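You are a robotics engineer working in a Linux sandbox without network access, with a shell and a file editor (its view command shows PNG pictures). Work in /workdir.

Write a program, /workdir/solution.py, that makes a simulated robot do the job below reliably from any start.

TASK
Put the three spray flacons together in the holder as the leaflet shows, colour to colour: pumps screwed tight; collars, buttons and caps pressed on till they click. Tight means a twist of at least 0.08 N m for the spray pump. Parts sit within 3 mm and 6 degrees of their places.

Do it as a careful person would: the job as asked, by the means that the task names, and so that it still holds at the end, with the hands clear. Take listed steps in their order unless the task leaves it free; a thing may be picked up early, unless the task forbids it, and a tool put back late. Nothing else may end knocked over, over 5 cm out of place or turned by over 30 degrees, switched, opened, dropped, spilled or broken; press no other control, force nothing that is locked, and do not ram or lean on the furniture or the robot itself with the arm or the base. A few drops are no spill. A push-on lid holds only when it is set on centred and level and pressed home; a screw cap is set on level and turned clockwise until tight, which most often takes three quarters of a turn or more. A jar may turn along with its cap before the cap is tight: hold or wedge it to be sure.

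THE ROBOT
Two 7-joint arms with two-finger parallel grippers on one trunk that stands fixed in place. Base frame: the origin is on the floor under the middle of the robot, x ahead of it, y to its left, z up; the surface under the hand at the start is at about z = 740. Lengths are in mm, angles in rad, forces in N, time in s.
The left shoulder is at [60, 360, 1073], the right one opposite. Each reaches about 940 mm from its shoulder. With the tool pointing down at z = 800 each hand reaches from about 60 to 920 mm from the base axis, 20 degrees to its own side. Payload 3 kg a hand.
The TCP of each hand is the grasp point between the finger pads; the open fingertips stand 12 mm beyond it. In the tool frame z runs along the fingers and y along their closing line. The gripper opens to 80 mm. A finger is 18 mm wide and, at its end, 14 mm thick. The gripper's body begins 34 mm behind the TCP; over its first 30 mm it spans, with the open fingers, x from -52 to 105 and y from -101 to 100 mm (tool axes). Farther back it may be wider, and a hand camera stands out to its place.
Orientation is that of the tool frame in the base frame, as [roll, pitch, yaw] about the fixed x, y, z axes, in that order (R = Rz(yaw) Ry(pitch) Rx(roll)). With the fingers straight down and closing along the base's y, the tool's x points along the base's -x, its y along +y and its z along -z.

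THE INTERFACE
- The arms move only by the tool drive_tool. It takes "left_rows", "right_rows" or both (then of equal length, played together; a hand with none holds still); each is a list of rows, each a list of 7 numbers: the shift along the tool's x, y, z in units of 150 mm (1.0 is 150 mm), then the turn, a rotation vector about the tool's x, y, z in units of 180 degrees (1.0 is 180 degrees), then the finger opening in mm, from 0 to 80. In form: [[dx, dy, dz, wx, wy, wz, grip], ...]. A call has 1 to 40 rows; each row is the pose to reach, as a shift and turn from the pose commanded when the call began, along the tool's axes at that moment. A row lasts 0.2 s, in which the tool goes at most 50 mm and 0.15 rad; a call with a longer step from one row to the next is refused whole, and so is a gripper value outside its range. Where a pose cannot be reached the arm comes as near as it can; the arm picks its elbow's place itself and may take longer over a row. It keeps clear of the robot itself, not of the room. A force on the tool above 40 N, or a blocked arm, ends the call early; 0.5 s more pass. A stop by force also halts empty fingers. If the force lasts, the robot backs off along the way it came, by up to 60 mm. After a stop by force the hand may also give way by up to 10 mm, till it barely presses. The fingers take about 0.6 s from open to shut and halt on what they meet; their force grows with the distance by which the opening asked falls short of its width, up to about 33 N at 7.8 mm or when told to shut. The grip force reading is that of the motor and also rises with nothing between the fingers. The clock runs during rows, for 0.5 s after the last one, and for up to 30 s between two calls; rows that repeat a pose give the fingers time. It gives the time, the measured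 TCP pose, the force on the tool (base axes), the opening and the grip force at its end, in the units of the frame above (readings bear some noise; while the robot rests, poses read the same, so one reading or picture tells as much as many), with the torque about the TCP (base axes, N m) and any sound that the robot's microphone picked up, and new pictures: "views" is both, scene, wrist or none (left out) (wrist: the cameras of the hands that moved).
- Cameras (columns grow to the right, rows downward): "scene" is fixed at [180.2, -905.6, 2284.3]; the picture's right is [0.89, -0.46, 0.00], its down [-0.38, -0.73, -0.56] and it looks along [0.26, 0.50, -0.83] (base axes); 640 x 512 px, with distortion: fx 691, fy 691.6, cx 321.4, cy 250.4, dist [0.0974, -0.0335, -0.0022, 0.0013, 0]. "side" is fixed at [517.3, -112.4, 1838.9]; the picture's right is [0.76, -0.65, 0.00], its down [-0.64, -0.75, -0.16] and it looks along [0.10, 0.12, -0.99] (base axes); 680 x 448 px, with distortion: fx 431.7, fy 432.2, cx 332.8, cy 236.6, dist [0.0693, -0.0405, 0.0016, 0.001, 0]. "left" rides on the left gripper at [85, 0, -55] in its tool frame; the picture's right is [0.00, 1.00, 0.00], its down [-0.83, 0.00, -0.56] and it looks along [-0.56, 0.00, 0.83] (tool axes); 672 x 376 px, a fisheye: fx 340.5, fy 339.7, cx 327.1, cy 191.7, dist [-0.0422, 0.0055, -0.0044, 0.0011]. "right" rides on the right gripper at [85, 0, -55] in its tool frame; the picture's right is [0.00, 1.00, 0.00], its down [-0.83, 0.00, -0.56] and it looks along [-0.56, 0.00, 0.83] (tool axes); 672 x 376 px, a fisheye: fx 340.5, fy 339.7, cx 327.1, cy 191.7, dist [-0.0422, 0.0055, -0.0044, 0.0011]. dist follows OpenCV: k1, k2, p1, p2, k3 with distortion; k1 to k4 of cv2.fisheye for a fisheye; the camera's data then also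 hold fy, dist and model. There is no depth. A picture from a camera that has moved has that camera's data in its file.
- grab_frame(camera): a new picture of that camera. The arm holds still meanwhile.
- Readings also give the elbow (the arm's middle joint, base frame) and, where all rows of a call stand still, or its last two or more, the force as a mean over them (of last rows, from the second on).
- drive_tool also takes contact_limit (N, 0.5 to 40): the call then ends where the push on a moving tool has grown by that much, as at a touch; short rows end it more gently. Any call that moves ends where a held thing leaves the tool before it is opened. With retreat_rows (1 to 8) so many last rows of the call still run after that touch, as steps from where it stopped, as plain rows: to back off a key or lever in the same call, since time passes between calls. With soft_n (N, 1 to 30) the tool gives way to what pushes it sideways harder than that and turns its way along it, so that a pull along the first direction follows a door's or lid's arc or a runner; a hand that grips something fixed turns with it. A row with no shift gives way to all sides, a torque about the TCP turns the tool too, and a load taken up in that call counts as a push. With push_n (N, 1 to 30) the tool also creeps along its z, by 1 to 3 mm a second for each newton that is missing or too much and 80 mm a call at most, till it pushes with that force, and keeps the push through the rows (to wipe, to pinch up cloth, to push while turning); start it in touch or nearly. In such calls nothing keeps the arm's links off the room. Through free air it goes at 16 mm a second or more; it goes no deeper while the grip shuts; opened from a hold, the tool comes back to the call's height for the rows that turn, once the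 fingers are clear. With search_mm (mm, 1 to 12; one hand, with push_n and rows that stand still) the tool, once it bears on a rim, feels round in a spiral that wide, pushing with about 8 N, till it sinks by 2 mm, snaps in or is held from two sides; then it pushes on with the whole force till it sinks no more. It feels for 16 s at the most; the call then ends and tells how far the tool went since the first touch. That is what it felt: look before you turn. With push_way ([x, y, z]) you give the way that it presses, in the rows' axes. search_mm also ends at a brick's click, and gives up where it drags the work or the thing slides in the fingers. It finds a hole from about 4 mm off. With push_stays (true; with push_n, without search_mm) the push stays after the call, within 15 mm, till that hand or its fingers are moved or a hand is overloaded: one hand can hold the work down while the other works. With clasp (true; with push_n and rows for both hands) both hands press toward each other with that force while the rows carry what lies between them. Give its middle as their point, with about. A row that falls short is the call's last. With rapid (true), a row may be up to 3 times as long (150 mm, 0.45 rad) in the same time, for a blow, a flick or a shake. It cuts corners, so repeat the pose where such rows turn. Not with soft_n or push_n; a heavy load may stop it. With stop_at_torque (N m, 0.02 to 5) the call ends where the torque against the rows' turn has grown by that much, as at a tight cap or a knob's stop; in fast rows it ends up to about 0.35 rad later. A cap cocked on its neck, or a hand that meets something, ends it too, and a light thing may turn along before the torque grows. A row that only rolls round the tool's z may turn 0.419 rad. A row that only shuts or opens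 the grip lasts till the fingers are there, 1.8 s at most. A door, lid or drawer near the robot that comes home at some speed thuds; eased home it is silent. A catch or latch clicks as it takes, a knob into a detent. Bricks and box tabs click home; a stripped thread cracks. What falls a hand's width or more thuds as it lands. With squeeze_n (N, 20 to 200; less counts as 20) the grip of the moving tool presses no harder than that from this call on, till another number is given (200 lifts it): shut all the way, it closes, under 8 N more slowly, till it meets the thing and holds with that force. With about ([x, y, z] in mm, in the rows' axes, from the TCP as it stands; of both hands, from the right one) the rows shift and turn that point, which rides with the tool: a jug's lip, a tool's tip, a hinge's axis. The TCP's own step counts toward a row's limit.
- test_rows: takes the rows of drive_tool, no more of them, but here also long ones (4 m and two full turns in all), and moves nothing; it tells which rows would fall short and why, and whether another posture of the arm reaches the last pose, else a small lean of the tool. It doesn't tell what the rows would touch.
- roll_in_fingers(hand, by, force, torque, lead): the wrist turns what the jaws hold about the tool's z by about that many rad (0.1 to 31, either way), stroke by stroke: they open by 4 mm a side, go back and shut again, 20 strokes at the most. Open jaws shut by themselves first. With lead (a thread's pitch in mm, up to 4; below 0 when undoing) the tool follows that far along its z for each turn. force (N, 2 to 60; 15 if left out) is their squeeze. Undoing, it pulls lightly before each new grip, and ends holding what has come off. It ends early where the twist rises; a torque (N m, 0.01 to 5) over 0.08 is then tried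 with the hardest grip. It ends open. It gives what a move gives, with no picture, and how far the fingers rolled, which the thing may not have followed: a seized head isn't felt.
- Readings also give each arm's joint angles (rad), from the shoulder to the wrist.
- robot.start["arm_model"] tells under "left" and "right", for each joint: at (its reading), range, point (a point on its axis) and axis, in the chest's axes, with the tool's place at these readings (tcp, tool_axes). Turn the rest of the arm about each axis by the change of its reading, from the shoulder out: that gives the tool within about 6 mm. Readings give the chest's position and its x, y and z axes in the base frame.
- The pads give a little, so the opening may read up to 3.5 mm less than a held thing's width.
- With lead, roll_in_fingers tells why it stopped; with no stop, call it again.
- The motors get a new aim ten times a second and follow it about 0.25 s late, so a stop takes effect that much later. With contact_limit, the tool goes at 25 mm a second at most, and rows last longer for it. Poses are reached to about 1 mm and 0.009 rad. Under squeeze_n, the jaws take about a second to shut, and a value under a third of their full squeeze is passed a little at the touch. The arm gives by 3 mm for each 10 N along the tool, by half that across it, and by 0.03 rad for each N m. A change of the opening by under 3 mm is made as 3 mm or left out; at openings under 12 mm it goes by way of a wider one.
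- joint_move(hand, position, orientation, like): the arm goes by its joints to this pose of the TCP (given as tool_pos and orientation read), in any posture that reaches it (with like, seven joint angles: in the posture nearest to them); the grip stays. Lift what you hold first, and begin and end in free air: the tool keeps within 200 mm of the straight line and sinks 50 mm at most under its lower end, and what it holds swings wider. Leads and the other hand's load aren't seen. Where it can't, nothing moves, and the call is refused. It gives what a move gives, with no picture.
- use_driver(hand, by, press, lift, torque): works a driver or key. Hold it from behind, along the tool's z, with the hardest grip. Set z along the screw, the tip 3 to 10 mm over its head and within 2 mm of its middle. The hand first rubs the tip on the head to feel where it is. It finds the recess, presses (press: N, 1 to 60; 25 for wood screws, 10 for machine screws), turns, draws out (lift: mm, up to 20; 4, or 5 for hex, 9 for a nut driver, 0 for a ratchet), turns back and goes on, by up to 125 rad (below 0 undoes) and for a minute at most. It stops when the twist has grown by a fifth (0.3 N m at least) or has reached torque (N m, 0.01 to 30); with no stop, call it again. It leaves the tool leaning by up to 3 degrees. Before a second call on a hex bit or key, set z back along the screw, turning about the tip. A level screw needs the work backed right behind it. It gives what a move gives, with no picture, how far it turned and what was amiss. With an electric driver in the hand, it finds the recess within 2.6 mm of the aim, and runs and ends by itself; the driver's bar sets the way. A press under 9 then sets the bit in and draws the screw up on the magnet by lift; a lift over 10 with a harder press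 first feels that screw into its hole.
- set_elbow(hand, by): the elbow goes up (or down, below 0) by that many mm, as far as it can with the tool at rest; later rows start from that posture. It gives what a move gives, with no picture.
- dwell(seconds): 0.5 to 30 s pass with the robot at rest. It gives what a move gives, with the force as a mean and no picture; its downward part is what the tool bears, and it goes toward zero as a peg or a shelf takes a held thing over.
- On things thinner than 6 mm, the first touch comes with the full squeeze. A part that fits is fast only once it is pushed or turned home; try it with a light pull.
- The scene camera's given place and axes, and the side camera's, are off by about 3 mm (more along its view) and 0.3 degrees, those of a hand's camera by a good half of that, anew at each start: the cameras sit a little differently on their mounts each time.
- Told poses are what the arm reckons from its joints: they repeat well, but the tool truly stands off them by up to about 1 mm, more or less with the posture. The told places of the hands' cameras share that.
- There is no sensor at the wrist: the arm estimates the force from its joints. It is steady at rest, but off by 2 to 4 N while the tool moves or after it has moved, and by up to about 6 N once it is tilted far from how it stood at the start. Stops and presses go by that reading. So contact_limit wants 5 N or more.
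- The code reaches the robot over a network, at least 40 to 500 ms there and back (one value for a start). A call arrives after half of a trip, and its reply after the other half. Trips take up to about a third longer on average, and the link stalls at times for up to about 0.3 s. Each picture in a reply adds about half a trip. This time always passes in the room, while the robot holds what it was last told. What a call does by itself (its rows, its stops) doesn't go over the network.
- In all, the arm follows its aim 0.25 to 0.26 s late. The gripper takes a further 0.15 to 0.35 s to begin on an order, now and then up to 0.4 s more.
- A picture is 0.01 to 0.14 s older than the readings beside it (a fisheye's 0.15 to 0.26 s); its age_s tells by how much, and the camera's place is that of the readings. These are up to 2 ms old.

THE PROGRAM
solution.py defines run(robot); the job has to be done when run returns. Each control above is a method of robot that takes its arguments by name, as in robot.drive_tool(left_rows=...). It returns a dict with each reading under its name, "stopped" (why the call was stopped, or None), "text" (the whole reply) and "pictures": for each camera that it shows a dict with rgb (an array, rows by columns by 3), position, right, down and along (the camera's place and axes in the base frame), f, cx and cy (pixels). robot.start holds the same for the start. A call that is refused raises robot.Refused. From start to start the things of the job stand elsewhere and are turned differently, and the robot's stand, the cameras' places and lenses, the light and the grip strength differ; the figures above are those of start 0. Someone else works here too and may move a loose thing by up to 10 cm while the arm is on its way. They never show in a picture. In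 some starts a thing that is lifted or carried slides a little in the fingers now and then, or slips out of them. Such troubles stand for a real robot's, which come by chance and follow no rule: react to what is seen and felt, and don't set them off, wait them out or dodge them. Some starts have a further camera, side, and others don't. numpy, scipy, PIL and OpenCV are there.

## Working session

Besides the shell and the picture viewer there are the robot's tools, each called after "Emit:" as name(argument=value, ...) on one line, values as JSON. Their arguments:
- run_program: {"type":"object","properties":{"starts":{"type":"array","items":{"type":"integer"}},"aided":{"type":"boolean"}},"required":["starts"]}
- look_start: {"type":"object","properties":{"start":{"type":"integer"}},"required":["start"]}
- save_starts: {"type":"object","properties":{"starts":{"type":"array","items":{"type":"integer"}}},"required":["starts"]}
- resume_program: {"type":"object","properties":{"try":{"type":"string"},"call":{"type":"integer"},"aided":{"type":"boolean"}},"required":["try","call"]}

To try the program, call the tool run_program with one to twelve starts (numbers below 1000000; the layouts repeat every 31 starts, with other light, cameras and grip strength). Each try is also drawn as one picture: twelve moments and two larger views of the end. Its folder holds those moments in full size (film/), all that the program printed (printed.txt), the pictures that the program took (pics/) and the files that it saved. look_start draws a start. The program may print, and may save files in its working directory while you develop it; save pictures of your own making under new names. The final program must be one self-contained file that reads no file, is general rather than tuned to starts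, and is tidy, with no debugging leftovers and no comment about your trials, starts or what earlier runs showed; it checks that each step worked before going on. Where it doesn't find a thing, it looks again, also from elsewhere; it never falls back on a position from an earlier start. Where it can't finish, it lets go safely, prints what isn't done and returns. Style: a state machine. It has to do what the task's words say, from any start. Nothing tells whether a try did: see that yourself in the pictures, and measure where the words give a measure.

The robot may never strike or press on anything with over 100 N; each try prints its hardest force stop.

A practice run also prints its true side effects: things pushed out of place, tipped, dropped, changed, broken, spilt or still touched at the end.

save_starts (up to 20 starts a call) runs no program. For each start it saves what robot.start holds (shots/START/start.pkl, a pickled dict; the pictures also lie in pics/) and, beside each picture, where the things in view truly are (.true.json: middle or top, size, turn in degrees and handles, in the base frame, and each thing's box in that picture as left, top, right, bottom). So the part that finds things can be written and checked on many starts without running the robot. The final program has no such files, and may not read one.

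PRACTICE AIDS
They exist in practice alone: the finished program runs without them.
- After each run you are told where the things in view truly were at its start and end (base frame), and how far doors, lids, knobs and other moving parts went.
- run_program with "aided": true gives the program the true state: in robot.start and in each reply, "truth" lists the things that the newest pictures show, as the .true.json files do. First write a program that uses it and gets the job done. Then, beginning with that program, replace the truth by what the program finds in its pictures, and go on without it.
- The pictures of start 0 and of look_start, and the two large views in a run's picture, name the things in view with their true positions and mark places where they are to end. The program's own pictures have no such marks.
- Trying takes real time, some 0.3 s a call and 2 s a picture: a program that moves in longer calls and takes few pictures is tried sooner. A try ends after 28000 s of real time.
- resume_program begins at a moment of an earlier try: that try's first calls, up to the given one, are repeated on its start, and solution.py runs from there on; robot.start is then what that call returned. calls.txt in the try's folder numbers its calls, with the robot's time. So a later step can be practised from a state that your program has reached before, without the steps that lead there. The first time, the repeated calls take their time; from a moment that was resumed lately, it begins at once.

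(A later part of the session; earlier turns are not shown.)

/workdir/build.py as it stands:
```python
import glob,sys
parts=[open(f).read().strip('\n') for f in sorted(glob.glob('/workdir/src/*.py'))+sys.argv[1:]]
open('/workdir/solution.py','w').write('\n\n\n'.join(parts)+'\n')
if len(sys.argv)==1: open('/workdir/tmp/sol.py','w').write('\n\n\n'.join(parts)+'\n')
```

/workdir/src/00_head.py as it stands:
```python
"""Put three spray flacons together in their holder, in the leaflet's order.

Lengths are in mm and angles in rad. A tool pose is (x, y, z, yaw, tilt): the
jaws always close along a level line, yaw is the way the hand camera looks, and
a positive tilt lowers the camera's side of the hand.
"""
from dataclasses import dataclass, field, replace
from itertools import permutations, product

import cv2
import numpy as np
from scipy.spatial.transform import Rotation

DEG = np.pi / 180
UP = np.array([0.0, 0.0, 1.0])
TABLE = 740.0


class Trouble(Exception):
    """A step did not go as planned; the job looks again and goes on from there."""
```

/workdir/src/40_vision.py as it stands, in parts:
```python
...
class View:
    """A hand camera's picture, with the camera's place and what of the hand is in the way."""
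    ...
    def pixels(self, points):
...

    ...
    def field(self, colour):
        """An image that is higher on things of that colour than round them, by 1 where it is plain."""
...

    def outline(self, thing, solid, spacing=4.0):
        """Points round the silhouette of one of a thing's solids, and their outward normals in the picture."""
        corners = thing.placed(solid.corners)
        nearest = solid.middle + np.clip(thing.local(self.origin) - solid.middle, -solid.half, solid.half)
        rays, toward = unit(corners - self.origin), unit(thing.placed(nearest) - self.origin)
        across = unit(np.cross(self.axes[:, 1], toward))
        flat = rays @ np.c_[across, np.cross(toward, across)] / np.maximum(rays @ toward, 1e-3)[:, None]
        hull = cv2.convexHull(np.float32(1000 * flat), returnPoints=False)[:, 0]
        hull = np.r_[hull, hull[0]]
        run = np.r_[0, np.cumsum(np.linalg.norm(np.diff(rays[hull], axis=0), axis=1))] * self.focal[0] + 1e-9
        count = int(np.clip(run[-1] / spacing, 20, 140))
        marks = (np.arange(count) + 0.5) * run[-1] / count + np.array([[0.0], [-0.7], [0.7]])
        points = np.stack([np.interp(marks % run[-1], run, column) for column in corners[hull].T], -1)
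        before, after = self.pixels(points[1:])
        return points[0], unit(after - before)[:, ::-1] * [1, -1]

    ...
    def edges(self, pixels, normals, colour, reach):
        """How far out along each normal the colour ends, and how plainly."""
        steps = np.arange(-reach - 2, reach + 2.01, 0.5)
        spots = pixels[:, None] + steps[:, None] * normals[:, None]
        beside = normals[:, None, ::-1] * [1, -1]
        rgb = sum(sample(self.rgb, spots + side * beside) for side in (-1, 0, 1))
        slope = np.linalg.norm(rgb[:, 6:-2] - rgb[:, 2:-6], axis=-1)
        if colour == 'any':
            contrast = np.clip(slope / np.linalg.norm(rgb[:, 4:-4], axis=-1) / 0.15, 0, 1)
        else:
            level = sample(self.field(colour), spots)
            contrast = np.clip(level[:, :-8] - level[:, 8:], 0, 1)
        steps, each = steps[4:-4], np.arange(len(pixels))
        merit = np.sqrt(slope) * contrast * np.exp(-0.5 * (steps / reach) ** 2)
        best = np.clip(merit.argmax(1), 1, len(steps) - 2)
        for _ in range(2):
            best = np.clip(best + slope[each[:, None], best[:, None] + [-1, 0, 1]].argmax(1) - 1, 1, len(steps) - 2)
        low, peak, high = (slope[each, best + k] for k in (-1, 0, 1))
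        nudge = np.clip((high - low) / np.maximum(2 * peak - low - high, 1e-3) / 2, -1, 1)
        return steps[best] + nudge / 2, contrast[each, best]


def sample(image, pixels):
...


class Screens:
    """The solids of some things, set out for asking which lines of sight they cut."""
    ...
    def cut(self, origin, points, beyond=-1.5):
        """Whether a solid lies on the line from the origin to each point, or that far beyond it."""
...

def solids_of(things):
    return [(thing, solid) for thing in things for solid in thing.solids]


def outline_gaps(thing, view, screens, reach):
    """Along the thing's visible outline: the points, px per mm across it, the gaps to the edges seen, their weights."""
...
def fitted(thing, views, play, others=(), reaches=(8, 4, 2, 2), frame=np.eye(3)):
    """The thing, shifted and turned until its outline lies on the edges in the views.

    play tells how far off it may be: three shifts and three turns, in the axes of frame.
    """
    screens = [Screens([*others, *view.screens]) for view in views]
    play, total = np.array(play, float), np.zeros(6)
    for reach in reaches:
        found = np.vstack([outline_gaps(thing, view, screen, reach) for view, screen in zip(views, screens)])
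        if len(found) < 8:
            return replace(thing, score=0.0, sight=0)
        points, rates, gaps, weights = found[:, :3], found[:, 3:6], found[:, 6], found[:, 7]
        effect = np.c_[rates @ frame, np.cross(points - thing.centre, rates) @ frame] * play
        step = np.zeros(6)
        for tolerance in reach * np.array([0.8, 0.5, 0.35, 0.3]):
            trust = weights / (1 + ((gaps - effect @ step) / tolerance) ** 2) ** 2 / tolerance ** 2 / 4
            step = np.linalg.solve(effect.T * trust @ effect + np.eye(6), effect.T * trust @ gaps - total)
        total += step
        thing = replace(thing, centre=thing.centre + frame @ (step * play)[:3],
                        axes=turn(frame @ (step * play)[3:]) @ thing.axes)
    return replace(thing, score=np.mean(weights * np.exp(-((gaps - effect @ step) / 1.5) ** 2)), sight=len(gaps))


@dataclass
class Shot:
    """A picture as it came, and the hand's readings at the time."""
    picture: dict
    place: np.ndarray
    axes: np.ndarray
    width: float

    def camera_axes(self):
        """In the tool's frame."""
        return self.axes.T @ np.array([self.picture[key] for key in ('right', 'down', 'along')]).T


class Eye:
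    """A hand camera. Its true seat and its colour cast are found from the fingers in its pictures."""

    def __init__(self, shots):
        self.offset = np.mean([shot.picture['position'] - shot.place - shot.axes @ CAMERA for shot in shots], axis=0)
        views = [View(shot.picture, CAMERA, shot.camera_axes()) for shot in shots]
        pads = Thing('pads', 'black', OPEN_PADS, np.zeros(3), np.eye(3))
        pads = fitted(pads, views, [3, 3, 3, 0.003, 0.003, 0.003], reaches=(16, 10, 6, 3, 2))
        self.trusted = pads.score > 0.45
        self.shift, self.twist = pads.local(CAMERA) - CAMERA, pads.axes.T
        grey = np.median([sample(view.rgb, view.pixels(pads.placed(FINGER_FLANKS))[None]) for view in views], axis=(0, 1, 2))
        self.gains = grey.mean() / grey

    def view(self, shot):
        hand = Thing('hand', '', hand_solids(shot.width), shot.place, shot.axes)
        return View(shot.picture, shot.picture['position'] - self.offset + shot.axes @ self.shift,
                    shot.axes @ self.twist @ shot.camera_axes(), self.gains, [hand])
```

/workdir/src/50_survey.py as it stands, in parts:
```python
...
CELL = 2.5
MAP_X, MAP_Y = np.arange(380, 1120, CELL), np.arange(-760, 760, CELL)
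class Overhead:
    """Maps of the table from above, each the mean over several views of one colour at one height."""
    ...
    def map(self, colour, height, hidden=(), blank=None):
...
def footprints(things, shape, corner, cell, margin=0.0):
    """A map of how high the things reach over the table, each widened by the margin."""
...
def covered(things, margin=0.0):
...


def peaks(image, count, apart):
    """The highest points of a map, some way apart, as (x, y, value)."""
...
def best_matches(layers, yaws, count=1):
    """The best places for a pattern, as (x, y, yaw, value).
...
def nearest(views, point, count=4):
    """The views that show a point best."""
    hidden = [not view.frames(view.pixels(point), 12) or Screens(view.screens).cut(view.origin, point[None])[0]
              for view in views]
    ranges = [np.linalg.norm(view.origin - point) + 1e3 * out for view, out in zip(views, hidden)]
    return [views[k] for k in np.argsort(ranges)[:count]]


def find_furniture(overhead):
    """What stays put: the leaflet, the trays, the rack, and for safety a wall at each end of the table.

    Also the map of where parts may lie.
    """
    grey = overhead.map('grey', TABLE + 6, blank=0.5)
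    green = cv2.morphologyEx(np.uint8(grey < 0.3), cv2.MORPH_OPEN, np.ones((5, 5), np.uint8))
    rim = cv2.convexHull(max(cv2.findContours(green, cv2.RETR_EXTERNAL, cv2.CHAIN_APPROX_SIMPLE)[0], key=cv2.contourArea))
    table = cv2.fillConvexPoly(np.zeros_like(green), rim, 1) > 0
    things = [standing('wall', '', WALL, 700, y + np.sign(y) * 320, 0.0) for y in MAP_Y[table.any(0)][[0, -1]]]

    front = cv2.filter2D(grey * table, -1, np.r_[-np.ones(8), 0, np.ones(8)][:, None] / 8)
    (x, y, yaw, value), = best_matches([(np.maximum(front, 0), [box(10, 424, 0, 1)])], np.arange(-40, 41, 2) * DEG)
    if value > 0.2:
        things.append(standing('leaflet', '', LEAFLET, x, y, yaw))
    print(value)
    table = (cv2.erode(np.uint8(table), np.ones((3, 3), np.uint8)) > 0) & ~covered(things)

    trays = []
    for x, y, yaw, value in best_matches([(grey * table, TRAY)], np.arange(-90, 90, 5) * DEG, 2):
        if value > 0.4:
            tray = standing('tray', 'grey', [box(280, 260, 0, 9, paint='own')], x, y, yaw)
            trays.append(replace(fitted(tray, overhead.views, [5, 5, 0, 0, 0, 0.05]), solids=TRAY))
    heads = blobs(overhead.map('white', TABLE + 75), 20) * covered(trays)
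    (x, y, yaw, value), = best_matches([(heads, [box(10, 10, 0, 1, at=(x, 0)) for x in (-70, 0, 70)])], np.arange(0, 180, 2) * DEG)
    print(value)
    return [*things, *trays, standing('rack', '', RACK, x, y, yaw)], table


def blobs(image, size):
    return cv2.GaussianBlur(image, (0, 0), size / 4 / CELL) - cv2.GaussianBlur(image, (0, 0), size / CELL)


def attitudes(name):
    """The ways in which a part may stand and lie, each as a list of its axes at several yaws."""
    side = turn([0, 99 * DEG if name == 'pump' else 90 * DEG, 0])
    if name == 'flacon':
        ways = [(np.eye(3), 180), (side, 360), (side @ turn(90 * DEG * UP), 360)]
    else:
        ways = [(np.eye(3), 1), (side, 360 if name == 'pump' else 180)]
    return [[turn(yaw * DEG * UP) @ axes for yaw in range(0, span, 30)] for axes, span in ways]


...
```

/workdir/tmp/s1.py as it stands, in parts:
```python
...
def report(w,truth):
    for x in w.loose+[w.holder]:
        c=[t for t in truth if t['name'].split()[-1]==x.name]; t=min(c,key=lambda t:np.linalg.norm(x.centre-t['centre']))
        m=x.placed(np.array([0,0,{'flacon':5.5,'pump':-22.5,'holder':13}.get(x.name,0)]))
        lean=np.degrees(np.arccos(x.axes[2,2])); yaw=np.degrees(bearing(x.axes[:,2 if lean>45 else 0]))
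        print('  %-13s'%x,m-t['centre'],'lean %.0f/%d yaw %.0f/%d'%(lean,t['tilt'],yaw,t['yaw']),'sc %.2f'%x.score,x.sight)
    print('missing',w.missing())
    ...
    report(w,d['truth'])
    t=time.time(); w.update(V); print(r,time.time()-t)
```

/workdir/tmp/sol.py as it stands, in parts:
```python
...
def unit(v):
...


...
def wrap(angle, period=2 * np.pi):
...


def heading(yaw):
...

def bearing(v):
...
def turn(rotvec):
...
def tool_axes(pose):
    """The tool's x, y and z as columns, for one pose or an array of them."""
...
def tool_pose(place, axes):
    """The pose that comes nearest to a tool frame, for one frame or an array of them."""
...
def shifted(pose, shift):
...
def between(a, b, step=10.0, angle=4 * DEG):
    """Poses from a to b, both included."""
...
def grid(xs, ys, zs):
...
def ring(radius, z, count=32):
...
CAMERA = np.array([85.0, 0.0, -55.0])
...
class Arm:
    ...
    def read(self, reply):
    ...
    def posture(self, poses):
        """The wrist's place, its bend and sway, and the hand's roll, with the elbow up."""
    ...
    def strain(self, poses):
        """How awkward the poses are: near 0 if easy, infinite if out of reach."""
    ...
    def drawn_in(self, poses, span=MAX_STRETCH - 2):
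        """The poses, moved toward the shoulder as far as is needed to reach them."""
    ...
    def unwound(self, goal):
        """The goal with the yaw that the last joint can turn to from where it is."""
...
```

```bash
cd /workdir && cat > src/30_things.py <<'E'
# ---------------------------------------------------------------- things

@dataclass(eq=False)
class Solid:
    """A box or an upright cylinder in a thing's own frame."""
    size: tuple
    middle: tuple = (0, 0, 0)
    round: bool = False
    paint: str = ''                 # what its outline is told by: a colour, 'own' or '' for none
    bevel: float = 0.0

    def __post_init__(self):
        self.half, self.middle = np.array(self.size) / 2, np.array(self.middle, float)
        if self.round:
            radius, height = self.half[0], self.half[2]
            cuts = [(self.bevel, 0), (0, self.bevel)] if self.bevel else [(0, 0)]
            corners = [ring(radius - a, end * (height - b)) for a, b in cuts for end in (-1, 1)]
        else:
            cuts = self.bevel * (1 - np.eye(3)) if self.bevel else [0]
            corners = [grid(*[(-h, h) for h in self.half - cut]) for cut in cuts]
        self.corners = np.vstack(corners) + self.middle


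def box(x, y, low, high, at=(0, 0), **options):
    return Solid((x, y, high - low), (*at, (low + high) / 2), **options)


def cylinder(width, low, high, **options):
    return box(width, width, low, high, round=True, **options)


@dataclass(eq=False)
class Thing:
    name: str
    colour: str
    solids: list
    centre: np.ndarray
    axes: np.ndarray
    score: float = 0.0              # how well the last pictures bore its outline out, from 0 to 1
    certainty: float = 0.0          # the evidence that its open end is where its axes say

    def __str__(self):
        return f'{self.colour} {self.name}'

    @property
    def axis(self):
        return self.axes[:, 2]

    def placed(self, points):
        return self.centre + points @ self.axes.T

    def local(self, points):
        return (points - self.centre) @ self.axes

    def corners(self):
        return self.placed(np.vstack([solid.corners for solid in self.solids]))


def solids_of(things):
    return [(thing, solid) for thing in things for solid in thing.solids]


@dataclass
class Kind:
    """A kind of part. Its z is up as it is mounted; its origin is the middle of the first solid, the one gripped."""
    colour: str                     # '' if it has the colour of its pocket
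    solids: list
    seat: float                     # the height of that middle when the part is home
    entry: float                    # how far above that it meets the rim that it has to pass
    perch: float = 0.0              # how far above that it rests until it is pressed or screwed home
    mouth: float = 0.0              # how wide the opening at its lower end is
    push: float = 0.0               # the force with which it is pressed


COLOURS = ('red', 'green', 'blue')
KINDS = {       # in the leaflet's order
    'flacon': Kind('', [box(46, 30, -32, 32, paint='own', bevel=2), cylinder(14, 32, 43, paint='own')],
                   seat=778, entry=20),
    'pump': Kind('white', [cylinder(19.6, -6.5, 6.5, paint='own', bevel=0.6), cylinder(10, 6.5, 9.5, paint='own'),
                           cylinder(4, 9.5, 16.5, paint='own'), cylinder(7, -19, -6.5),
                           cylinder(3, -61.5, -19, paint='own')],
                 seat=818, entry=9.5, perch=5.5),
    'collar': Kind('gold', [cylinder(23.8, -8, 8, paint='own', bevel=0.5)],
                   seat=818, entry=14, perch=3, mouth=20, push=28),
    'button': Kind('black', [cylinder(12.6, -6.75, 6.75, paint='own', bevel=0.5)],
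                   seat=836, entry=5, perch=2, mouth=7, push=13),
    'cap': Kind('', [cylinder(30.2, -19, 19, paint='own', bevel=0.8)],
                seat=829, entry=16, perch=3, mouth=25, push=24),
}
PITCH = 3.0

POCKETS = {colour: (x, 5.0) for colour, x in zip(COLOURS, (-75.0, 0.0, 75.0))}
PATCHES = {colour: box(40, 15, 26, 26, at=(x, -23.5), paint=colour) for colour, (x, _) in POCKETS.items()}
HOLDER = [box(230, 72, 0, 26, paint='white'), *PATCHES.values()]
TRAY = [box(280, 260, 0, 6), *(box(280, 4.5, 0, 9.5, at=(0, y)) for y in (-128, 128)),
        *(box(4.5, 260, 0, 9.5, at=(x, 0)) for x in (-138, 138))]
RACK, RACK_HOLES = [box(190, 32, 0, 66)], (-70.0, 0.0, 70.0)
LEAFLET = [box(290 - 2 * x, 430, 0, (x + 10) / np.tan(25 * DEG), at=(145, 0)) for x in range(0, 136, 10)]
WALL = [box(2000, 600, 0, 600)]

OPEN_PADS = [box(14.6, 10.8, -6.4, 10.4, at=(0, side * 44.85), paint='own') for side in (-1, 1)]
FINGER_FLANKS = grid(np.arange(-5, 6), (-56, -55, -54, 54, 55, 56), [-13])
PALM = box(64, 204, -100, -34)
HAND_BODY = [PALM, box(24, 100, -100, -38, at=(-42, 0)), box(74, 44, -85, -46, at=(67, 0)),
             box(164, 164, -140, -105), box(110, 110, -250, -140)]


def fingers(opening):
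    """Their solids in the tool's frame."""
    return [box(width, thickness, low, high, at=(0, side * (opening / 2 + out + thickness / 2)))
            for width, thickness, out, low, high in ((18, 15, -0.5, -7, 12), (20, 18, 7, -16, -5), (22, 16, 12, -34, -14))
            for side in (-1, 1)]


def colour_of(name, pocket):
    return KINDS[name].colour or pocket


def part(name, colour, centre, axes):
    return Thing(name, colour, KINDS[name].solids, np.array(centre, float), axes)


def standing(name, colour, solids, x, y, yaw):
    """Something that has its origin on the table."""
    return Thing(name, colour, solids, np.array([x, y, TABLE]), turn(yaw * UP))


def attitudes(name):
    """The ways in which a part may stand (first) and lie, each as its axes at several yaws."""
    side = turn([0, (99 if name == 'pump' else 90) * DEG, 0])
    yaws = turn(np.arange(0, 360, 40)[:, None] * DEG * UP)
    if name == 'flacon':
        return [yaws, yaws @ side, yaws @ side @ turn(90 * DEG * UP)]
    return [yaws[:1], yaws @ side]


def resting(name, colour, x, y, axes, support):
    """A part that rests with its gripped solid on something of that height."""
    return part(name, colour, [x, y, support - (KINDS[name].solids[0].corners @ axes[2]).min()], axes)


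def squared(thing):
    """The part without the slight lean that a fit leaves; a round one with its y level."""
    if abs(thing.axis[2]) > np.cos(9 * DEG):
        axes = turn(bearing(thing.axes[:, 0]) * UP)
        return replace(thing, axes=axes * [1, np.sign(thing.axis[2]), np.sign(thing.axis[2])])
    if thing.solids[0].round:
        level = unit(np.cross(UP, thing.axis))
        return replace(thing, axes=np.c_[np.cross(level, thing.axis), level, thing.axis])
    return thing
E
python - <<'E'
p='/workdir/src/40_vision.py'; s=open(p).read()
s=s.replace('''def solids_of(things):
    return [(thing, solid) for thing in things for solid in thing.solids]


''','')
s=s.replace("score=0.0, sight=0)","score=0.0)").replace(", sight=len(gaps))",")")
s=s.replace('''        if colour == 'any':
            contrast = np.clip(slope / np.linalg.norm(rgb[:, 4:-4], axis=-1) / 0.15, 0, 1)
        else:
            level = sample(self.field(colour), spots)
            contrast = np.clip(level[:, :-8] - level[:, 8:], 0, 1)
''','''        level = sample(self.field(colour), spots)
        contrast = np.clip(level[:, :-8] - level[:, 8:], 0, 1)
''')
s=s.replace('''    def outline(self''','''    def shows(self, points, things=(), margin=3):
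        return self.frames(self.pixels(points), margin) & ~Screens([*things, *self.screens]).cut(self.origin, points)

    def brightness(self, points):
        return np.log(np.median(sample(self.rgb, self.pixels(points)[None]).sum(-1)) + 10)

    def outline(self''')
a=s.index("@dataclass\nclass Shot")
s=s[:a]+'''def mouth_evidence(thing, views, others):
    """Above 0 if the views show the part's dark open end where its axes say, below 0 if at the other end."""
    mouth, (radius, _, half) = KINDS[thing.name].mouth / 2, thing.solids[0].half
    evidence = 0.0
    for view, end in product(views, (-1, 1)):
        sight = thing.local(view.origin) - end * half * UP
        facing, rim = end * unit(sight)[2], thing.placed(ring((radius + mouth) / 2, end * half))
        if mouth and facing > 0.3 and view.shows(rim, others).all():
            inside = view.brightness(thing.placed(np.vstack([ring(share * mouth, end * half) for share in (0.6, 0.8)])))
            depth = view.brightness(rim) - inside - 0.2
            if abs(thing.axis[2]) < 0.7:
                side = ring(radius, 0.0)
                depth = (depth + view.brightness(thing.placed(side[side @ sight > 0])) - inside - 1.2) / 2
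            evidence -= end * np.clip(depth, -0.5, 0.5) * (facing - 0.25) * (150 / np.linalg.norm(sight)) ** 2
    return evidence


'''+s[a:s.index("class Eye")]+'''class Eye:
    """A hand camera. Its true seat and its colour cast are found from the open fingers in its pictures."""

    def __init__(self, shots):
        self.offset = np.mean([shot.picture['position'] - shot.place - shot.axes @ CAMERA for shot in shots], axis=0)
        told = Rotation.from_matrix([shot.camera_axes() for shot in shots]).mean().as_matrix()
        views = [View(shot.picture, CAMERA, told) for shot in shots]
        pads = Thing('pads', 'black', OPEN_PADS, np.zeros(3), np.eye(3))
        pads = fitted(pads, views, [3, 3, 3, 0.003, 0.003, 0.003], reaches=(16, 10, 6, 3, 2))
        if pads.score < 0.3:
            raise Trouble('a hand camera does not show its fingers')
        self.origin, self.twist, self.axes = pads.local(CAMERA), pads.axes.T, pads.axes.T @ told
        flanks = pads.placed(FINGER_FLANKS)
        grey = np.median([sample(view.rgb, view.pixels(flanks)[None]) for view in views], axis=(0, 1, 2))
        self.gains = grey.mean() / grey

    def view(self, shot):
        """The shot in the base frame."""
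        hand = Thing('hand', '', [*fingers(shot.width), PALM], shot.place, shot.axes)
        origin = shot.picture['position'] - self.offset + shot.axes @ (self.origin - CAMERA)
        return View(shot.picture, origin, shot.axes @ self.twist @ shot.camera_axes(), self.gains, [hand, *shot.load])

    def close_view(self, shot):
        """The shot in the tool's frame, for what the hand holds."""
        hand = Thing('hand', '', [*fingers(shot.width), PALM], np.zeros(3), np.eye(3))
        return View(shot.picture, self.origin, self.axes, self.gains, [hand])
'''
s=s.replace("    width: float\n","    width: float\n    load: tuple = ()\n")
open(p,'w').write(s)

p='/workdir/src/50_survey.py'; s=open(p).read()
s=s[:s.index("def attitudes")].rstrip()+"\n"
s=s.replace("    print(value)\n","")
s=s.replace('''    hidden = [not view.frames(view.pixels(point), 12) or Screens(view.screens).cut(view.origin, point[None])[0]
              for view in views]
    ranges = [np.linalg.norm(view.origin - point) + 1e3 * out for view, out in zip(views, hidden)]
''','''    ranges = [np.linalg.norm(view.origin - point) + 1e3 * ~view.shows(point[None], margin=12)[0] for view in views]
''')
a=s.index("    front = cv2.filter2D"); b=s.index("    table = (cv2.erode")
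s=s[:a]+'''    front = cv2.filter2D(grey * table, -1, np.r_[-np.ones(8), 0, np.ones(8)][:, None] / 8)
    (x, y, yaw, value), = best_matches([(np.maximum(front, 0), [box(10, 424, 0, 1)])], np.arange(-40, 41, 2) * DEG)
    if value < 0.3:
        raise Trouble('the leaflet is not to be seen')
    things.append(standing('leaflet', '', LEAFLET, x, y, yaw))
'''+s[b:]
a=s.index("    heads = blobs"); b=s.index("def blobs")
s=s[:a]+'''    heads = blobs(overhead.map('white', TABLE + 75), 20) * covered(trays)
    holes = [box(10, 10, 0, 1, at=(x, 0)) for x in RACK_HOLES]
    (x, y, yaw, value), = best_matches([(heads, holes)], np.arange(0, 180, 2) * DEG)
    if value < 0.15:
        raise Trouble('the rack of pumps is not to be seen')
    return [*things, *trays, standing('rack', '', RACK, x, y, yaw)], table


'''+s[b:]
open(p,'w').write(s)
E
cat > src/55_world.py <<'E'
# ---------------------------------------------------------------- what is known of the table

MAP_HEIGHTS = {'flacon': (66, 30), 'pump': (14,), 'collar': (13,), 'button': (10,), 'cap': (20,)}
PLAINLY, BARELY = 0.5, 0.36         # scores from which a thing counts as seen


class World:
    """The furniture, the holder with what is mounted in it, and the loose parts."""

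    def __init__(self):
        self.furniture, self.table, self.holder = [], None, None
        self.mounted = {pocket: [] for pocket in COLOURS}
        self.loose = []

    def pocket(self, pocket):
        """The point on the table under its middle."""
        return self.holder.placed(np.r_[POCKETS[pocket], 0])

    def stack(self, pocket):
        """What is mounted in one pocket, as one thing with its origin on the table."""
        solids = [replace(solid, middle=solid.middle + (KINDS[name].seat - TABLE) * UP,
                          paint=solid.paint and colour_of(name, pocket))
                  for name in self.mounted[pocket] for solid in KINDS[name].solids if solid.middle[2] >= 0]
        return Thing('stack', pocket, solids, self.pocket(pocket), self.holder.axes)

    def next_part(self, pocket, base=None):
        """The part that a pocket takes next, in its place there."""
        name, base = list(KINDS)[len(self.mounted[pocket])], base or self.stack(pocket)
        return part(name, colour_of(name, pocket), base.centre + (KINDS[name].seat - TABLE) * UP, base.axes)

    def fixed(self):
        return [*self.furniture, self.holder, *map(self.stack, COLOURS)] if self.holder else self.furniture

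    def things(self, without=None):
        return [*self.fixed(), *(thing for thing in self.loose if thing is not without)]

    def support(self, x, y):
        """The height of whatever a loose part would rest on there."""
        return TABLE + float(footprints(self.fixed(), (1, 1), (x, y), 1.0)[0, 0])

    def missing(self):
        """The parts, as (name, colour), that are neither mounted nor known to lie anywhere."""
        due = [(name, colour_of(name, pocket)) for name in KINDS for pocket in COLOURS if name not in self.mounted[pocket]]
        for thing in self.loose:
            due.remove((thing.name, thing.colour))
        return due

    def swap(self, old, new=None):
        self.loose = [thing for thing in self.loose if thing is not old] + [new] * bool(new)

    def fit_holder(self, holder, views, play=5.0):
        """The holder, placed by its own outline and by the flacons in it."""
        flacons = [replace(solid, middle=solid.middle + np.r_[POCKETS[pocket], 0])
                   for pocket in COLOURS if self.mounted[pocket] for solid in self.stack(pocket).solids[:1]]
        whole = fitted(replace(holder, solids=HOLDER + flacons), views, [play, play, 1, 0, 0, play / 100], self.loose)
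        return replace(whole, solids=HOLDER)

    def find_holder(self, overhead):
        guesses = [self.fit_holder(self.holder, nearest(overhead.views, self.holder.centre))] if self.holder else []
        if not guesses or guesses[0].score < PLAINLY:
            layers = [(overhead.map(pocket, TABLE + 68), [box(46, 30, 0, 1, at=POCKETS[pocket])]) if self.mounted[pocket]
                      else (overhead.map(pocket, TABLE + 26), [PATCHES[pocket]]) for pocket in COLOURS]
            layers = [(image * self.table, solids) for image, solids in layers]
            for x, y, yaw, _ in best_matches(layers, np.arange(0, 360, 5) * DEG, 2):
                guess = standing('holder', '', HOLDER, x, y, yaw)
                guesses.append(self.fit_holder(guess, nearest(overhead.views, guess.centre)))
        best = max(guesses, key=lambda guess: guess.score)
        if best.score < BARELY:
            raise Trouble('the holder is not to be seen')
        self.holder = best

    def fit_part(self, guess, views, known=None, play=4.0, reaches=(6, 3, 2)):
        """The part fitted to the views, and turned end for end if they say so."""
        others = self.things(known)
        thing = fitted(guess, views, [play, play, play, 0.06, 0.06, 0.25], others, reaches)
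        before = known.certainty * np.round(known.axis @ thing.axis) if known else 0.0
        evidence = before + mouth_evidence(thing, views, others)
        return replace(thing, axes=thing.axes * [1, -1, -1] if evidence < 0 else thing.axes, certainty=abs(evidence))

    def find_part(self, name, colour, x, y, views, known=None):
        """The part, in whichever attitude best explains what the views show near a place."""
        support = self.support(x, y)
        views, others = nearest(views, np.array([x, y, support + 10])), self.things(known)
        guesses = []
        for turns in attitudes(name):
            rough = [fitted(resting(name, colour, x, y, axes, support), views[:3], [5, 5, 2, 0, 0, 0.25], others, (7, 3))
                     for axes in turns]
            guesses.append(max(rough, key=lambda guess: guess.score))
        return max((self.fit_part(guess, views, known, 2.0) for guess in guesses), key=lambda thing: thing.score)

    def find_again(self, known, views):
        """A known part, measured anew; None if it is no longer there."""
        best = self.fit_part(known, views, known, reaches=(10, 6, 3, 2, 2))
        if best.score < 0.6 or known.name == 'button':
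            other = self.find_part(known.name, known.colour, *known.centre[:2], views, known)
            best = max(best, other, key=lambda thing: thing.score)
        return squared(best) if best.score > BARELY else None

    def likely_places(self, name, colour):
        """Such a part in the rack or on a stack, where the maps would not show it."""
        places = [self.next_part(pocket) for pocket in COLOURS if len(self.mounted[pocket]) < len(KINDS)]
        places = [replace(place, centre=place.centre + KINDS[name].perch * UP) for place in places
                  if (place.name, place.colour) == (name, colour)]
        rack = self.furniture[-1]
        holes = [rack.placed(np.array([x, 0, RACK[0].size[2]])) for x in RACK_HOLES if name == 'pump']
        return places + [resting(name, colour, x, y, np.eye(3), z) for x, y, z in holes]

    def candidates(self, name, colour, overhead):
        for place in self.likely_places(name, colour):
            yield self.fit_part(place, nearest(overhead.views, place.centre), play=3.0)
        alike = [thing for thing in self.things() if thing.colour == colour or thing.name == 'holder']
        size = min(KINDS[name].solids[0].size[:2])
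        for height in MAP_HEIGHTS[name]:
            for x, y, _ in peaks(blobs(overhead.map(colour, TABLE + height, alike), size) * self.table, 5, max(size, 15)):
                yield self.find_part(name, colour, x, y, overhead.views)

    def find_missing(self, overhead):
        for sought in dict.fromkeys(self.missing()):
            def take(thing):
                apart = all(np.linalg.norm(thing.centre - other.centre) > 10 for other in self.loose)
                if apart and sought in self.missing():
                    self.loose.append(squared(thing))

            doubtful = []
            for thing in self.candidates(*sought, overhead):
                if thing.score > PLAINLY:
                    take(thing)
                elif thing.score > BARELY:
                    doubtful.append(thing)
                if sought not in self.missing():
                    break
            for thing in sorted(doubtful, key=lambda thing: -thing.score):
                take(thing)

    def update(self, views):
        """Bring everything up to date from views of the whole table."""
        overhead = Overhead(views)
        if not self.furniture:
            self.furniture, self.table = find_furniture(overhead)
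        self.find_holder(overhead)
        again = [self.fit_part(thing, nearest(views, thing.centre), thing, 2.0) for thing in self.loose]
        self.loose = [squared(thing) for thing in again if thing.score > PLAINLY]
        self.find_missing(overhead)
E
cat > src/60_planning.py <<'E'
# ---------------------------------------------------------------- planning

JAW_PLAY = 9.0                      # how much wider than a part the jaws open round it
MAX_TILT = 64 * DEG
CLOSE, NEAR, WIDE = 1.5, 6.0, 16.0  # the margins by which things are widened in the relief


def skin(solids, spacing):
    """Points on those faces of the hand's boxes that can look down."""
    points = []
    for solid in solids:
        xs, ys, zs = (np.linspace(-half, half, int(np.ceil(2 * half / spacing)) + 1) for half in solid.half)
        points.append(np.vstack([grid(xs, ys, zs[-1:]), grid(xs[[0, -1]], ys, zs[:-1])]) + solid.middle)
    return np.vstack(points)


BODY_POINTS = np.vstack([skin([replace(solid, size=(*solid.size[:2], 36), middle=solid.middle + (solid.half[2] - 18) * UP)
                               for solid in HAND_BODY[:3]], 12), skin(HAND_BODY[3:], 42)])
WRIST_POINTS = np.vstack([ring(70, -30, 10), ring(40, -65, 6), -75 * UP])


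def finger_points(opening):
    solids = fingers(opening)
    return np.vstack([skin(solids[:2], 5), skin(solids[2:], 11)])


class Relief:
    """How high the things stand over the table, for asking how near a hand comes to them from above."""
    CORNER, SHAPE = np.array([200, -1000]), np.array([1100, 2000])

    def __init__(self, things):
        self.maps = {margin: TABLE + footprints(things, self.SHAPE, self.CORNER, 1.0, margin) for margin in (CLOSE, NEAR, WIDE)}
        self.top = max([TABLE] + [thing.corners()[:, 2].max() for thing in things
                                  if thing.solids and thing.name not in ('wall', 'leaflet')])

    def heights(self, margin, x, y):
        rows, columns = (np.clip(np.int32(value + 0.5 - corner), 0, size - 1)
                         for value, corner, size in zip((x, y), self.CORNER, self.SHAPE))
        return self.maps[margin][rows, columns]

    def gaps(self, poses, points, *margins):
        """For each margin and pose, the least height of these points of the hand over what is under them."""
        gaps, points = [np.zeros((len(margins), 0))], np.float32(points.T)
        for start in range(0, len(poses), 300):
            some = poses[start:start + 300]
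            x, y, z = np.moveaxis(np.float32(tool_axes(some)) @ points + np.float32(some[:, :3, None]), 1, 0)
            gaps.append([(z - self.heights(margin, x, y)).min(1) for margin in margins])
        return np.hstack(gaps)

    def wrist_gaps(self, arm, poses):
        x, y, z = (arm.posture(poses)[0][:, None] + WRIST_POINTS).T
        return (z - self.heights(WIDE, x, y)).min(0)

    def crowding(self, arm, poses, opening):
        """0 where the hand has plenty of room at work, more where it has little, infinite where it has none."""
        costs = np.full(len(poses), np.inf)
        close, near = self.gaps(poses, finger_points(opening), CLOSE, NEAR)
        fits = close > 0.6
        body, wide = self.gaps(poses[fits], BODY_POINTS, NEAR, WIDE)
        cost = 0.6 * np.clip(1 - near[fits] / 2, 0, 1) + 0.5 * np.clip(1 - wide / 12, 0, 2)
        costs[fits] = np.where((body > 3) & (self.wrist_gaps(arm, poses[fits]) > 5), cost, np.inf)
        return costs

    def headroom(self, arm, poses, load):
        """How far the hand and its load are over everything round them."""
        points = np.vstack([finger_points(arm.width), BODY_POINTS, load])
        return np.minimum(self.gaps(poses, points, WIDE)[0], self.wrist_gaps(arm, poses))

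    def raised(self, arm, pose, load, room=6.0):
        """The pose, lifted as far as is needed to have that headroom."""
        return shifted(pose, max(room - self.headroom(arm, pose[None], load)[0], 0) * UP)

    def route(self, arm, goal, load):
        """Poses that lead up, across and down to the goal. A long way goes over the height of every part."""
        start, goal = arm.pose, arm.unwound(goal)
        far = np.linalg.norm(goal[:2] - start[:2]) > 100
        lowest = np.vstack([grid((-9, 9), [0], [12]), grid((-54, 104), [0], [-38]), load])
        across = between(start, goal)
        bow = np.sin(np.linspace(0, np.pi, len(across)))[:, None] ** 2
        for rise, ease in product(range(0, 240, 8), (0.0, 0.5, 1.0)):
            level = shifted(across, -70 * ease * bow * heading(bearing(across[:, :3] - arm.shoulder)))
            level[:, 2], level[:, 4:] = max(start[2], goal[2]) + rise, across[:, 4:] * (1 - ease * bow)
            level = arm.drawn_in(level)
            if not np.isfinite(arm.strain(level[1:])).all():
                continue
            if far and (level[:, 2:3] + tool_axes(level)[:, 2] @ lowest.T).min() < self.top + 10:
                continue
            if self.headroom(arm, level, load).min() > 5:
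                return np.vstack([arm.drawn_in(between(start, np.r_[start[:2], level[0, 2:]]))[1:], level,
                                  arm.drawn_in(between(np.r_[goal[:2], level[-1, 2:]], goal))[:-1], goal])
        raise Trouble(f'the {arm.name} hand finds no free way')


@dataclass
class Grips:
    """Ways to hold a part: the tool's axes and place in the part's frame, the part's width, and how poor the hold is."""
    axes: np.ndarray
    places: np.ndarray
    widths: np.ndarray
    costs: np.ndarray


def grip_costs(kind, axes, places):
    """A hold is good if much of the part's side lies on the pads, and infinite if next to none does."""
    half = kind.solids[0].half[2]
    side = (np.linspace(-half, half, 41)[:, None] * UP - places[:, None]) @ axes
    overlap = 2 * half * np.mean((np.abs(side[..., 0]) < 8.5) & (side[..., 2] > -6.5) & (side[..., 2] < 11.5), axis=1)
    rear = ((np.vstack([solid.corners for solid in kind.solids]) - places[:, None]) @ axes)[..., 2].min(1)
    costs = (np.maximum(min(1.5 * half, 15) - overlap, 0) / 3) ** 2 + (np.linalg.norm(places[:, :2], axis=1) / 6) ** 2
    return np.where((overlap > 4) & (rear > -27), costs, np.inf)


@cache
def grips_for(name):
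    kind = KINDS[name]
    solid, half = kind.solids[0], kind.solids[0].half[2]
    if not solid.round:
        twists = [(np.eye(3), 0.0), (turn(90 * DEG * UP), 1.0)]
    else:
        skews = (-60, -30, 30, 60, 90) if name in ('button', 'collar') else ()
        twists = [(np.eye(3), 0.0)] + [(turn([skew * DEG, 0, 0]), 1.0 if skew == 90 else 4.0) for skew in skews]
    offsets = grid(np.arange(-9, 10, 3) if solid.round else [0], [0], np.arange(0, half + 4, half / 5))
    tilts = tool_axes(np.arange(-180, 180, 6)[:, None] * DEG * np.eye(5)[4])
    axes, places = np.repeat(tilts, len(offsets), axis=0), np.tile(offsets, (len(tilts), 1))
    costs = grip_costs(kind, axes, places)
    good = costs < 6
    sets = [(twist @ axes[good], places[good] @ twist.T, np.full(good.sum(), np.ptp(solid.corners @ twist[:, 1])),
             costs[good] + extra) for twist, extra in twists]
    return Grips(*map(np.concatenate, zip(*sets)))


def stances(arm, relief, thing, grips):
    """For each grip and each like turn of the part about its axis: the hand's pose, and how awkward that is."""
    count = 24 if thing.solids[0].round else 2
    frames = thing.axes @ turn(np.arange(count)[:, None] * 2 * np.pi / count * UP)
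    level, down = (grips.axes[:, :, k] @ frames[:, 2].T for k in (1, 2))
    grip, spin = np.nonzero((np.abs(level) < 0.12) & (down < -np.cos(MAX_TILT)))
    poses, costs = np.zeros((*level.shape, 5)), np.full(level.shape, np.inf)
    places = thing.centre + (frames[spin] @ grips.places[grip, :, None])[..., 0]
    poses[grip, spin] = tool_pose(places, frames[spin] @ grips.axes[grip])
    costs[grip, spin] = arm.strain(poses[grip, spin]) + (poses[grip, spin, 4] / (50 * DEG)) ** 2
    for width in np.unique(grips.widths):
        some = np.isfinite(costs) & (grips.widths == width)[:, None]
        costs[some] += relief.crowding(arm, poses[some], width + JAW_PLAY)
    return poses, costs


def best_stances(arms, relief, thing, grips, bias=None):
    """For each arm and grip, the least awkward pose and its cost."""
    poses, costs = map(np.array, zip(*(stances(arm, relief, thing, grips) for arm in arms)))
    costs = costs + bias(poses) if bias else costs
    best = costs.argmin(-1)[..., None]
    return np.take_along_axis(poses, best[..., None], 2)[:, :, 0], np.take_along_axis(costs, best, 2)[..., 0]


def benches(world, thing):
    """The part as it could be put down on free spots that both arms reach, to be taken up in a better way."""
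    heights = footprints(world.things(thing), world.table.shape, (MAP_X[0], MAP_Y[0]), CELL)
    flat = world.table & (heights < 7) & (cv2.morphologyEx(heights, cv2.MORPH_GRADIENT, np.ones((3, 3))) == 0)
    room, from_tall = (cv2.distanceTransform(np.uint8(mask), cv2.DIST_L2, 5) * CELL for mask in (flat, heights < 22))
    reach = np.hypot(MAP_X[:, None] - 60, np.abs(MAP_Y) + 360)
    merit = np.minimum(room, 50) * 3 + np.minimum(from_tall, 130) / 2 - np.maximum(reach - 700, 0) / 2
    needed = 62 if thing.name == 'pump' else 36 if thing.name == 'flacon' else 27
    spots = [(x, y) for x, y, value in peaks(np.float32(np.where(room > needed, merit, -1e3)), 3, 110) if value > -1e3]
    ways = attitudes(thing.name)[thing.name == 'pump':1 if thing.axis[2] > 0.9 else None]
    return [replace(resting(thing.name, thing.colour, x, y, axes, world.support(x, y)), certainty=thing.certainty)
            for x, y in spots for turns in ways for axes in turns]


@dataclass
class Move:
    """One carry: which arm takes the part how, and where it puts it."""
    arm: Arm
    thing: Thing
    pick: np.ndarray
    width: float
    goal: Thing
    place: np.ndarray
    final: bool
    cost: float


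REGRIP = 4.0                        # what a further carry costs


def plan_move(arms, world, thing, seat, like=None):
    """The first carry on the easiest way of a part to its seat, close to a former plan if one is given; or None."""
    def bias(poses):
        change = (wrap(poses[..., 3] - like.pick[3]) / (60 * DEG)) ** 2 + ((poses[..., 4] - like.pick[4]) / (30 * DEG)) ** 2
        return np.where([[[arm is like.arm]] for arm in arms], np.minimum(change, 1.5), 1.5)

    relief, grips = Relief(world.things(thing)), grips_for(thing.name)
    picks, pick_costs = best_stances(arms, relief, thing, grips, like and bias)
    goals, ends = [seat], [best_stances(arms, relief, seat, grips)]
    totals = np.array([ends[0][1] + grips.costs])
    if (pick_costs + totals).min() > REGRIP + 1.5:
        goals += benches(world, thing)
        ends += [best_stances(arms, relief, goal, grips) for goal in goals[1:]]
        costs = np.array([cost for _, cost in ends])
        onward = np.r_[0, np.full(len(goals) - 1, np.inf)]
        for _ in range(3):
            totals = costs + onward[:, None, None] + grips.costs
            onward[1:] = (costs[1:] + totals.min(0)).min((1, 2), initial=np.inf) + REGRIP
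    totals = totals + pick_costs
    end, arm, grip = np.unravel_index(totals.argmin(), totals.shape)
    if not np.isfinite(totals.min()):
        return None
    return Move(arms[arm], thing, picks[arm, grip], grips.widths[grip], goals[end], ends[end][0][arm, grip], end == 0, totals.min())


def plan_stroke(arms, relief, pump):
    """The arm and the poses of the longest easy clockwise stroke on a seated pump."""
    grips = grips_for('pump')
    centred = (np.abs(grips.places[:, 0]) < 1) & (grips.costs < 3)
    grips = Grips(grips.axes[centred], grips.places[centred], grips.widths[centred], grips.costs[centred])
    strokes = []
    for arm in arms:
        poses, costs = stances(arm, relief, pump, grips)
        for steps in (12, 9, 6, 4, 3):
            worst = np.max([np.roll(costs, step, axis=1) for step in range(steps + 1)], axis=0) + grips.costs[:, None]
            grip, spin = np.unravel_index(worst.argmin(), worst.shape)
            strokes.append((worst.min() + 12 / steps, arm, poses[grip, spin], steps * 15 * DEG))
    cost, arm, start, angle = min(strokes, key=lambda stroke: stroke[0])
    if not np.isfinite(cost):
        raise Trouble('no hand can turn the pump')
    return arm, start, angle


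def plan_inspection(arms, world, thing, end):
    """An arm and a pose from which its camera looks into that end of a lying part, or else into the other."""
    others = world.things(thing)
    relief, options = Relief(world.things()), []
    ends, aside, rise, distance = np.array(list(product((end, -end), np.arange(-50, 51, 25) * DEG,
                                                        np.arange(30, 61, 10) * DEG, (140, 180, 230)))).T
    poses = np.zeros((len(ends), 5))
    poses[:, 3], poses[:, 4] = bearing(-ends[:, None] * thing.axis) + aside, 56 * DEG - rise
    cameras = thing.centre + distance[:, None] * (np.sin(rise)[:, None] * UP - np.cos(rise)[:, None] * heading(poses[:, 3]))
    poses[:, :3] = cameras - tool_axes(poses) @ CAMERA
    merit = (np.cos(aside) * np.cos(rise) - 0.25) * (150 / distance) * np.where(ends == end, 1, 0.6)
    merit[Screens(others).cut(thing.centre + 2 * UP, cameras)] = 0
    for arm in arms:
        free = relief.headroom(arm, poses, np.zeros((0, 3))) > 8
        values = np.where(free, merit - 0.08 * arm.strain(poses) - 0.05 * (arm.side * thing.centre[1] < 0), -np.inf)
        options.append((values.max(), arm, poses[values.argmax()]))
    value, arm, pose = max(options, key=lambda option: option[0])
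    if not np.isfinite(value):
        raise Trouble(f'no camera can look into the {thing}')
    return arm, pose
E
sed -i 's/^from dataclasses import.*/from dataclasses import dataclass, replace\nfrom functools import cache/; s/from itertools import permutations, product/from itertools import product/' src/00_head.py
python - <<'E'
p='/workdir/tmp/s1.py'; s=open(p).read()
s=s.replace("'sc %.2f'%x.score,x.sight)","'sc %.2f cert %.2f'%(x.score,x.certainty))")
s=s.replace("    t=time.time(); w.update(V); print(r,time.time()-t)\n","    pickle.dump(w,open(f'w{r}.pkl','wb'))\n")
open(p,'w').write(s)
E
python build.py && cd tmp && OMP_NUM_THREADS=1 python s1.py 0 1 2 3 | cut -c1-90
```

```text
0 20.382033109664917
   leaflet [907.5 -50.  740. ] -2.0 0.0
   tray [ 702.45 -325.86  740.  ] -0.1 0.64
   tray [727.98 256.92 740.  ] 0.7 0.53
   rack [802.5 257.5 740. ] 92.0 0.0
  red flacon    [-0.25 -0.94  0.94] lean 0/0 yaw 95/96 sc 0.66 cert 0.00
  green flacon  [ 0.58 -1.07 -0.93] lean 0/0 yaw 127/126 sc 0.49 cert 0.00
  blue flacon   [ 0.28 -1.48 -0.23] lean 0/0 yaw -44/-44 sc 0.67 cert 0.00
  white pump    [-0.19 -1.55 -0.79] lean 0/0 yaw 1/-89 sc 0.72 cert 0.00
  white pump    [-0.21 -1.7  -0.66] lean 0/0 yaw -1/-89 sc 0.69 cert 0.00
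  white pump    [-0.2  -1.45 -0.79] lean 0/0 yaw 0/-89 sc 0.65 cert 0.00
  gold collar   [-0.54 -0.85 -0.38] lean 0/0 yaw -1/142 sc 0.88 cert 0.04
  gold collar   [-0.84 -0.9  -0.5 ] lean 0/0 yaw -0/-69 sc 0.90 cert 0.06
  gold collar   [-1.04 -1.13 -0.55] lean 0/0 yaw -1/25 sc 0.91 cert 0.05
  black button  [-0.81 -1.28 -1.3 ] lean 0/0 yaw -0/-71 sc 0.94 cert 0.01
  black button  [-1.12 -1.03 -0.96] lean 0/0 yaw -0/82 sc 0.98 cert 0.02
  black button  [-0.82 -1.62  0.13] lean 90/90 yaw 82/172 sc 0.96 cert 0.01
  red cap       [-0.28 -1.08 -0.46] lean 89/90 yaw -173/-167 sc 0.85 cert 0.02
  green cap     [-0.94 -0.42 -0.54] lean 90/90 yaw -80/-71 sc 0.87 cert 0.02
  blue cap      [-0.71 -0.89  0.07] lean 90/90 yaw 126/120 sc 0.78 cert 0.02
   holder       [-0.25 -1.66 -0.46] lean 0/0 yaw 142/142 sc 0.67 cert 0.00
missing []
1 13.995044708251953
   leaflet [957.5  87.5 740. ] 12.0 0.0
   tray [ 712.66 -180.66  740.  ] 1.4 0.57
   tray [719.65 455.1  740.  ] 15.1 0.59
   rack [792.5 475.  740. ] 106.0 0.0
  red flacon    [ 0.41 -1.58 -0.72] lean 0/0 yaw -45/135 sc 0.79 cert 0.00
  green flacon  [ 0.56 -0.41 -0.76] lean nan/0 yaw 4/4 sc 0.79 cert 0.00
  blue flacon   [ 0.64 -0.82 -0.59] lean 0/0 yaw -33/-32 sc 0.65 cert 0.00
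  white pump    [ 0.48 -1.66 -0.93] lean 0/0 yaw 0/-75 sc 0.60 cert 0.00
  white pump    [ 0.18 -1.13 -1.07] lean 0/0 yaw 0/-75 sc 0.69 cert 0.00
  white pump    [-0.3  -1.68 -0.88] lean 0/0 yaw 0/-75 sc 0.66 cert 0.00
  gold collar   [-1.09  0.24  0.15] lean 0/0 yaw 1/33 sc 0.85 cert 0.07
  gold collar   [-0.8  -0.56  0.55] lean 0/0 yaw -0/-103 sc 0.90 cert 0.04
  gold collar   [-0.01 -0.29 -0.04] lean 0/0 yaw -0/-137 sc 0.85 cert 0.09
  black button  [-0.3  -0.33  0.19] lean 0/0 yaw -0/-130 sc 0.86 cert 0.07
  black button  [-0.07  0.01 -0.08] lean 0/0 yaw 1/170 sc 0.95 cert 0.01
  black button  [ 0.01 -0.07 -0.25] lean nan/0 yaw -0/71 sc 0.84 cert 0.07
  red cap       [-0.61 -1.94  1.11] lean 90/90 yaw 12/13 sc 0.78 cert 0.01
  green cap     [-0.31 -0.53  0.22] lean 90/90 yaw -116/-115 sc 0.75 cert 0.02
  blue cap      [-0.83 -2.15  0.22] lean 91/90 yaw 2/0 sc 0.70 cert 0.00
   holder       [-0.5  -1.28 -0.43] lean 0/0 yaw 123/123 sc 0.72 cert 0.00
missing []
2 14.283540487289429
   leaflet [930.  10. 740.] 10.0 0.0
   tray [ 702.54 -275.06  740.  ] -0.1 0.65
   tray [731.94 317.23 740.  ] 1.8 0.49
   rack [807.5 320.  740. ] 92.0 0.0
  red flacon    [-0.65 -0.09  0.12] lean 0/0 yaw -105/75 sc 0.59 cert 0.00
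  green flacon  [-1.03 -0.24 -1.18] lean 0/0 yaw -28/152 sc 0.56 cert 0.00
  blue flacon   [-1.44 -0.84 -0.05] lean 0/0 yaw -76/-76 sc 0.67 cert 0.00
  white pump    [-0.66 -0.98 -0.89] lean 0/0 yaw -0/-88 sc 0.63 cert 0.00
  white pump    [-1.03 -1.23 -1.09] lean 0/0 yaw -1/-88 sc 0.61 cert 0.00
  white pump    [-1.47 -0.85 -1.26] lean 0/0 yaw -0/-88 sc 0.58 cert 0.00
  gold collar   [-0.27 -0.86 -0.27] lean 0/0 yaw 0/-124 sc 0.86 cert 0.05
  gold collar   [-0.24 -1.2  -0.37] lean nan/0 yaw 1/-145 sc 0.88 cert 0.02
  gold collar   [-0.06 -0.54 -0.67] lean 0/0 yaw 1/-6 sc 0.76 cert 0.09
  black button  [-0.03 -0.45 -0.75] lean 0/0 yaw -1/121 sc 0.88 cert 0.09
  black button  [-0.03  0.05 -0.64] lean 0/0 yaw 0/65 sc 0.91 cert 0.04
  black button  [ 0.31 -0.64  1.09] lean 90/90 yaw 166/78 sc 0.89 cert 0.00
  red cap       [-0.02 -0.94 -0.38] lean 90/90 yaw 63/122 sc 0.80 cert 0.02
  green cap     [ 0.07 -0.9  -1.21] lean 90/90 yaw -69/-68 sc 0.63 cert 0.04
  blue cap      [-0.5  -1.25  0.57] lean 90/90 yaw 102/160 sc 0.75 cert 0.02
   holder       [-0.83 -0.75  0.48] lean 0/0 yaw 130/130 sc 0.66 cert 0.00
missing []
3 13.811471700668335
   leaflet [1002.5  -32.5  740. ] 10.0 0.0
   tray [ 752.4  -326.58  740.  ] -0.2 0.6
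   tray [783.09 311.65 740.  ] -3.3 0.53
   rack [857.5 307.5 740. ] 86.0 0.0
  red flacon    [ 0.82 -0.2  -0.53] lean 0/0 yaw 4/-176 sc 0.66 cert 0.00
  green flacon  [ 1.16 -0.94 -0.33] lean 0/0 yaw 1/3 sc 0.63 cert 0.00
  blue flacon   [ 1.22 -1.08 -1.12] lean 0/0 yaw -164/16 sc 0.73 cert 0.00
  white pump    [ 0.89 -0.86 -0.51] lean 0/0 yaw -0/-93 sc 0.64 cert 0.00
  white pump    [ 0.88 -1.32 -0.3 ] lean 0/0 yaw 1/-93 sc 0.53 cert 0.00
  white pump    [ 0.67 -0.29 -0.29] lean 0/0 yaw -0/-93 sc 0.52 cert 0.00
  gold collar   [-0.47 -1.58 -0.69] lean 0/0 yaw 1/-146 sc 0.81 cert 0.04
  gold collar   [-0.49 -1.83 -0.93] lean 0/0 yaw -1/17 sc 0.80 cert 0.05
  gold collar   [ 0.04 -2.07 -1.59] lean 0/0 yaw -1/154 sc 0.83 cert 0.01
  black button  [-0.9  -1.67 -1.27] lean 0/0 yaw 0/165 sc 0.88 cert 0.04
  black button  [-1.3  -1.41 -1.05] lean nan/0 yaw -0/169 sc 0.90 cert 0.00
  black button  [-0.78 -1.   -0.81] lean 90/90 yaw -124/-35 sc 0.92 cert 0.00
  red cap       [-1.43 -2.07  0.22] lean 90/90 yaw 93/98 sc 0.70 cert 0.02
  green cap     [-1.47 -1.2  -0.2 ] lean 89/90 yaw 128/154 sc 0.76 cert 0.03
  blue cap      [-0.94 -0.51 -0.1 ] lean 91/90 yaw -120/-99 sc 0.66 cert 0.01
   holder       [ 0.04 -1.03 -0.83] lean 0/0 yaw 94/94 sc 0.54 cert 0.00
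missing []/workdir/tmp/s1.py:7: RuntimeWarning: invalid value encountered in arccos
  lean=np.degrees(np.arccos(x.axes[2,2])); yaw=np.degrees(bearing(x.axes[:,2 if lean>45 else 0]))
```

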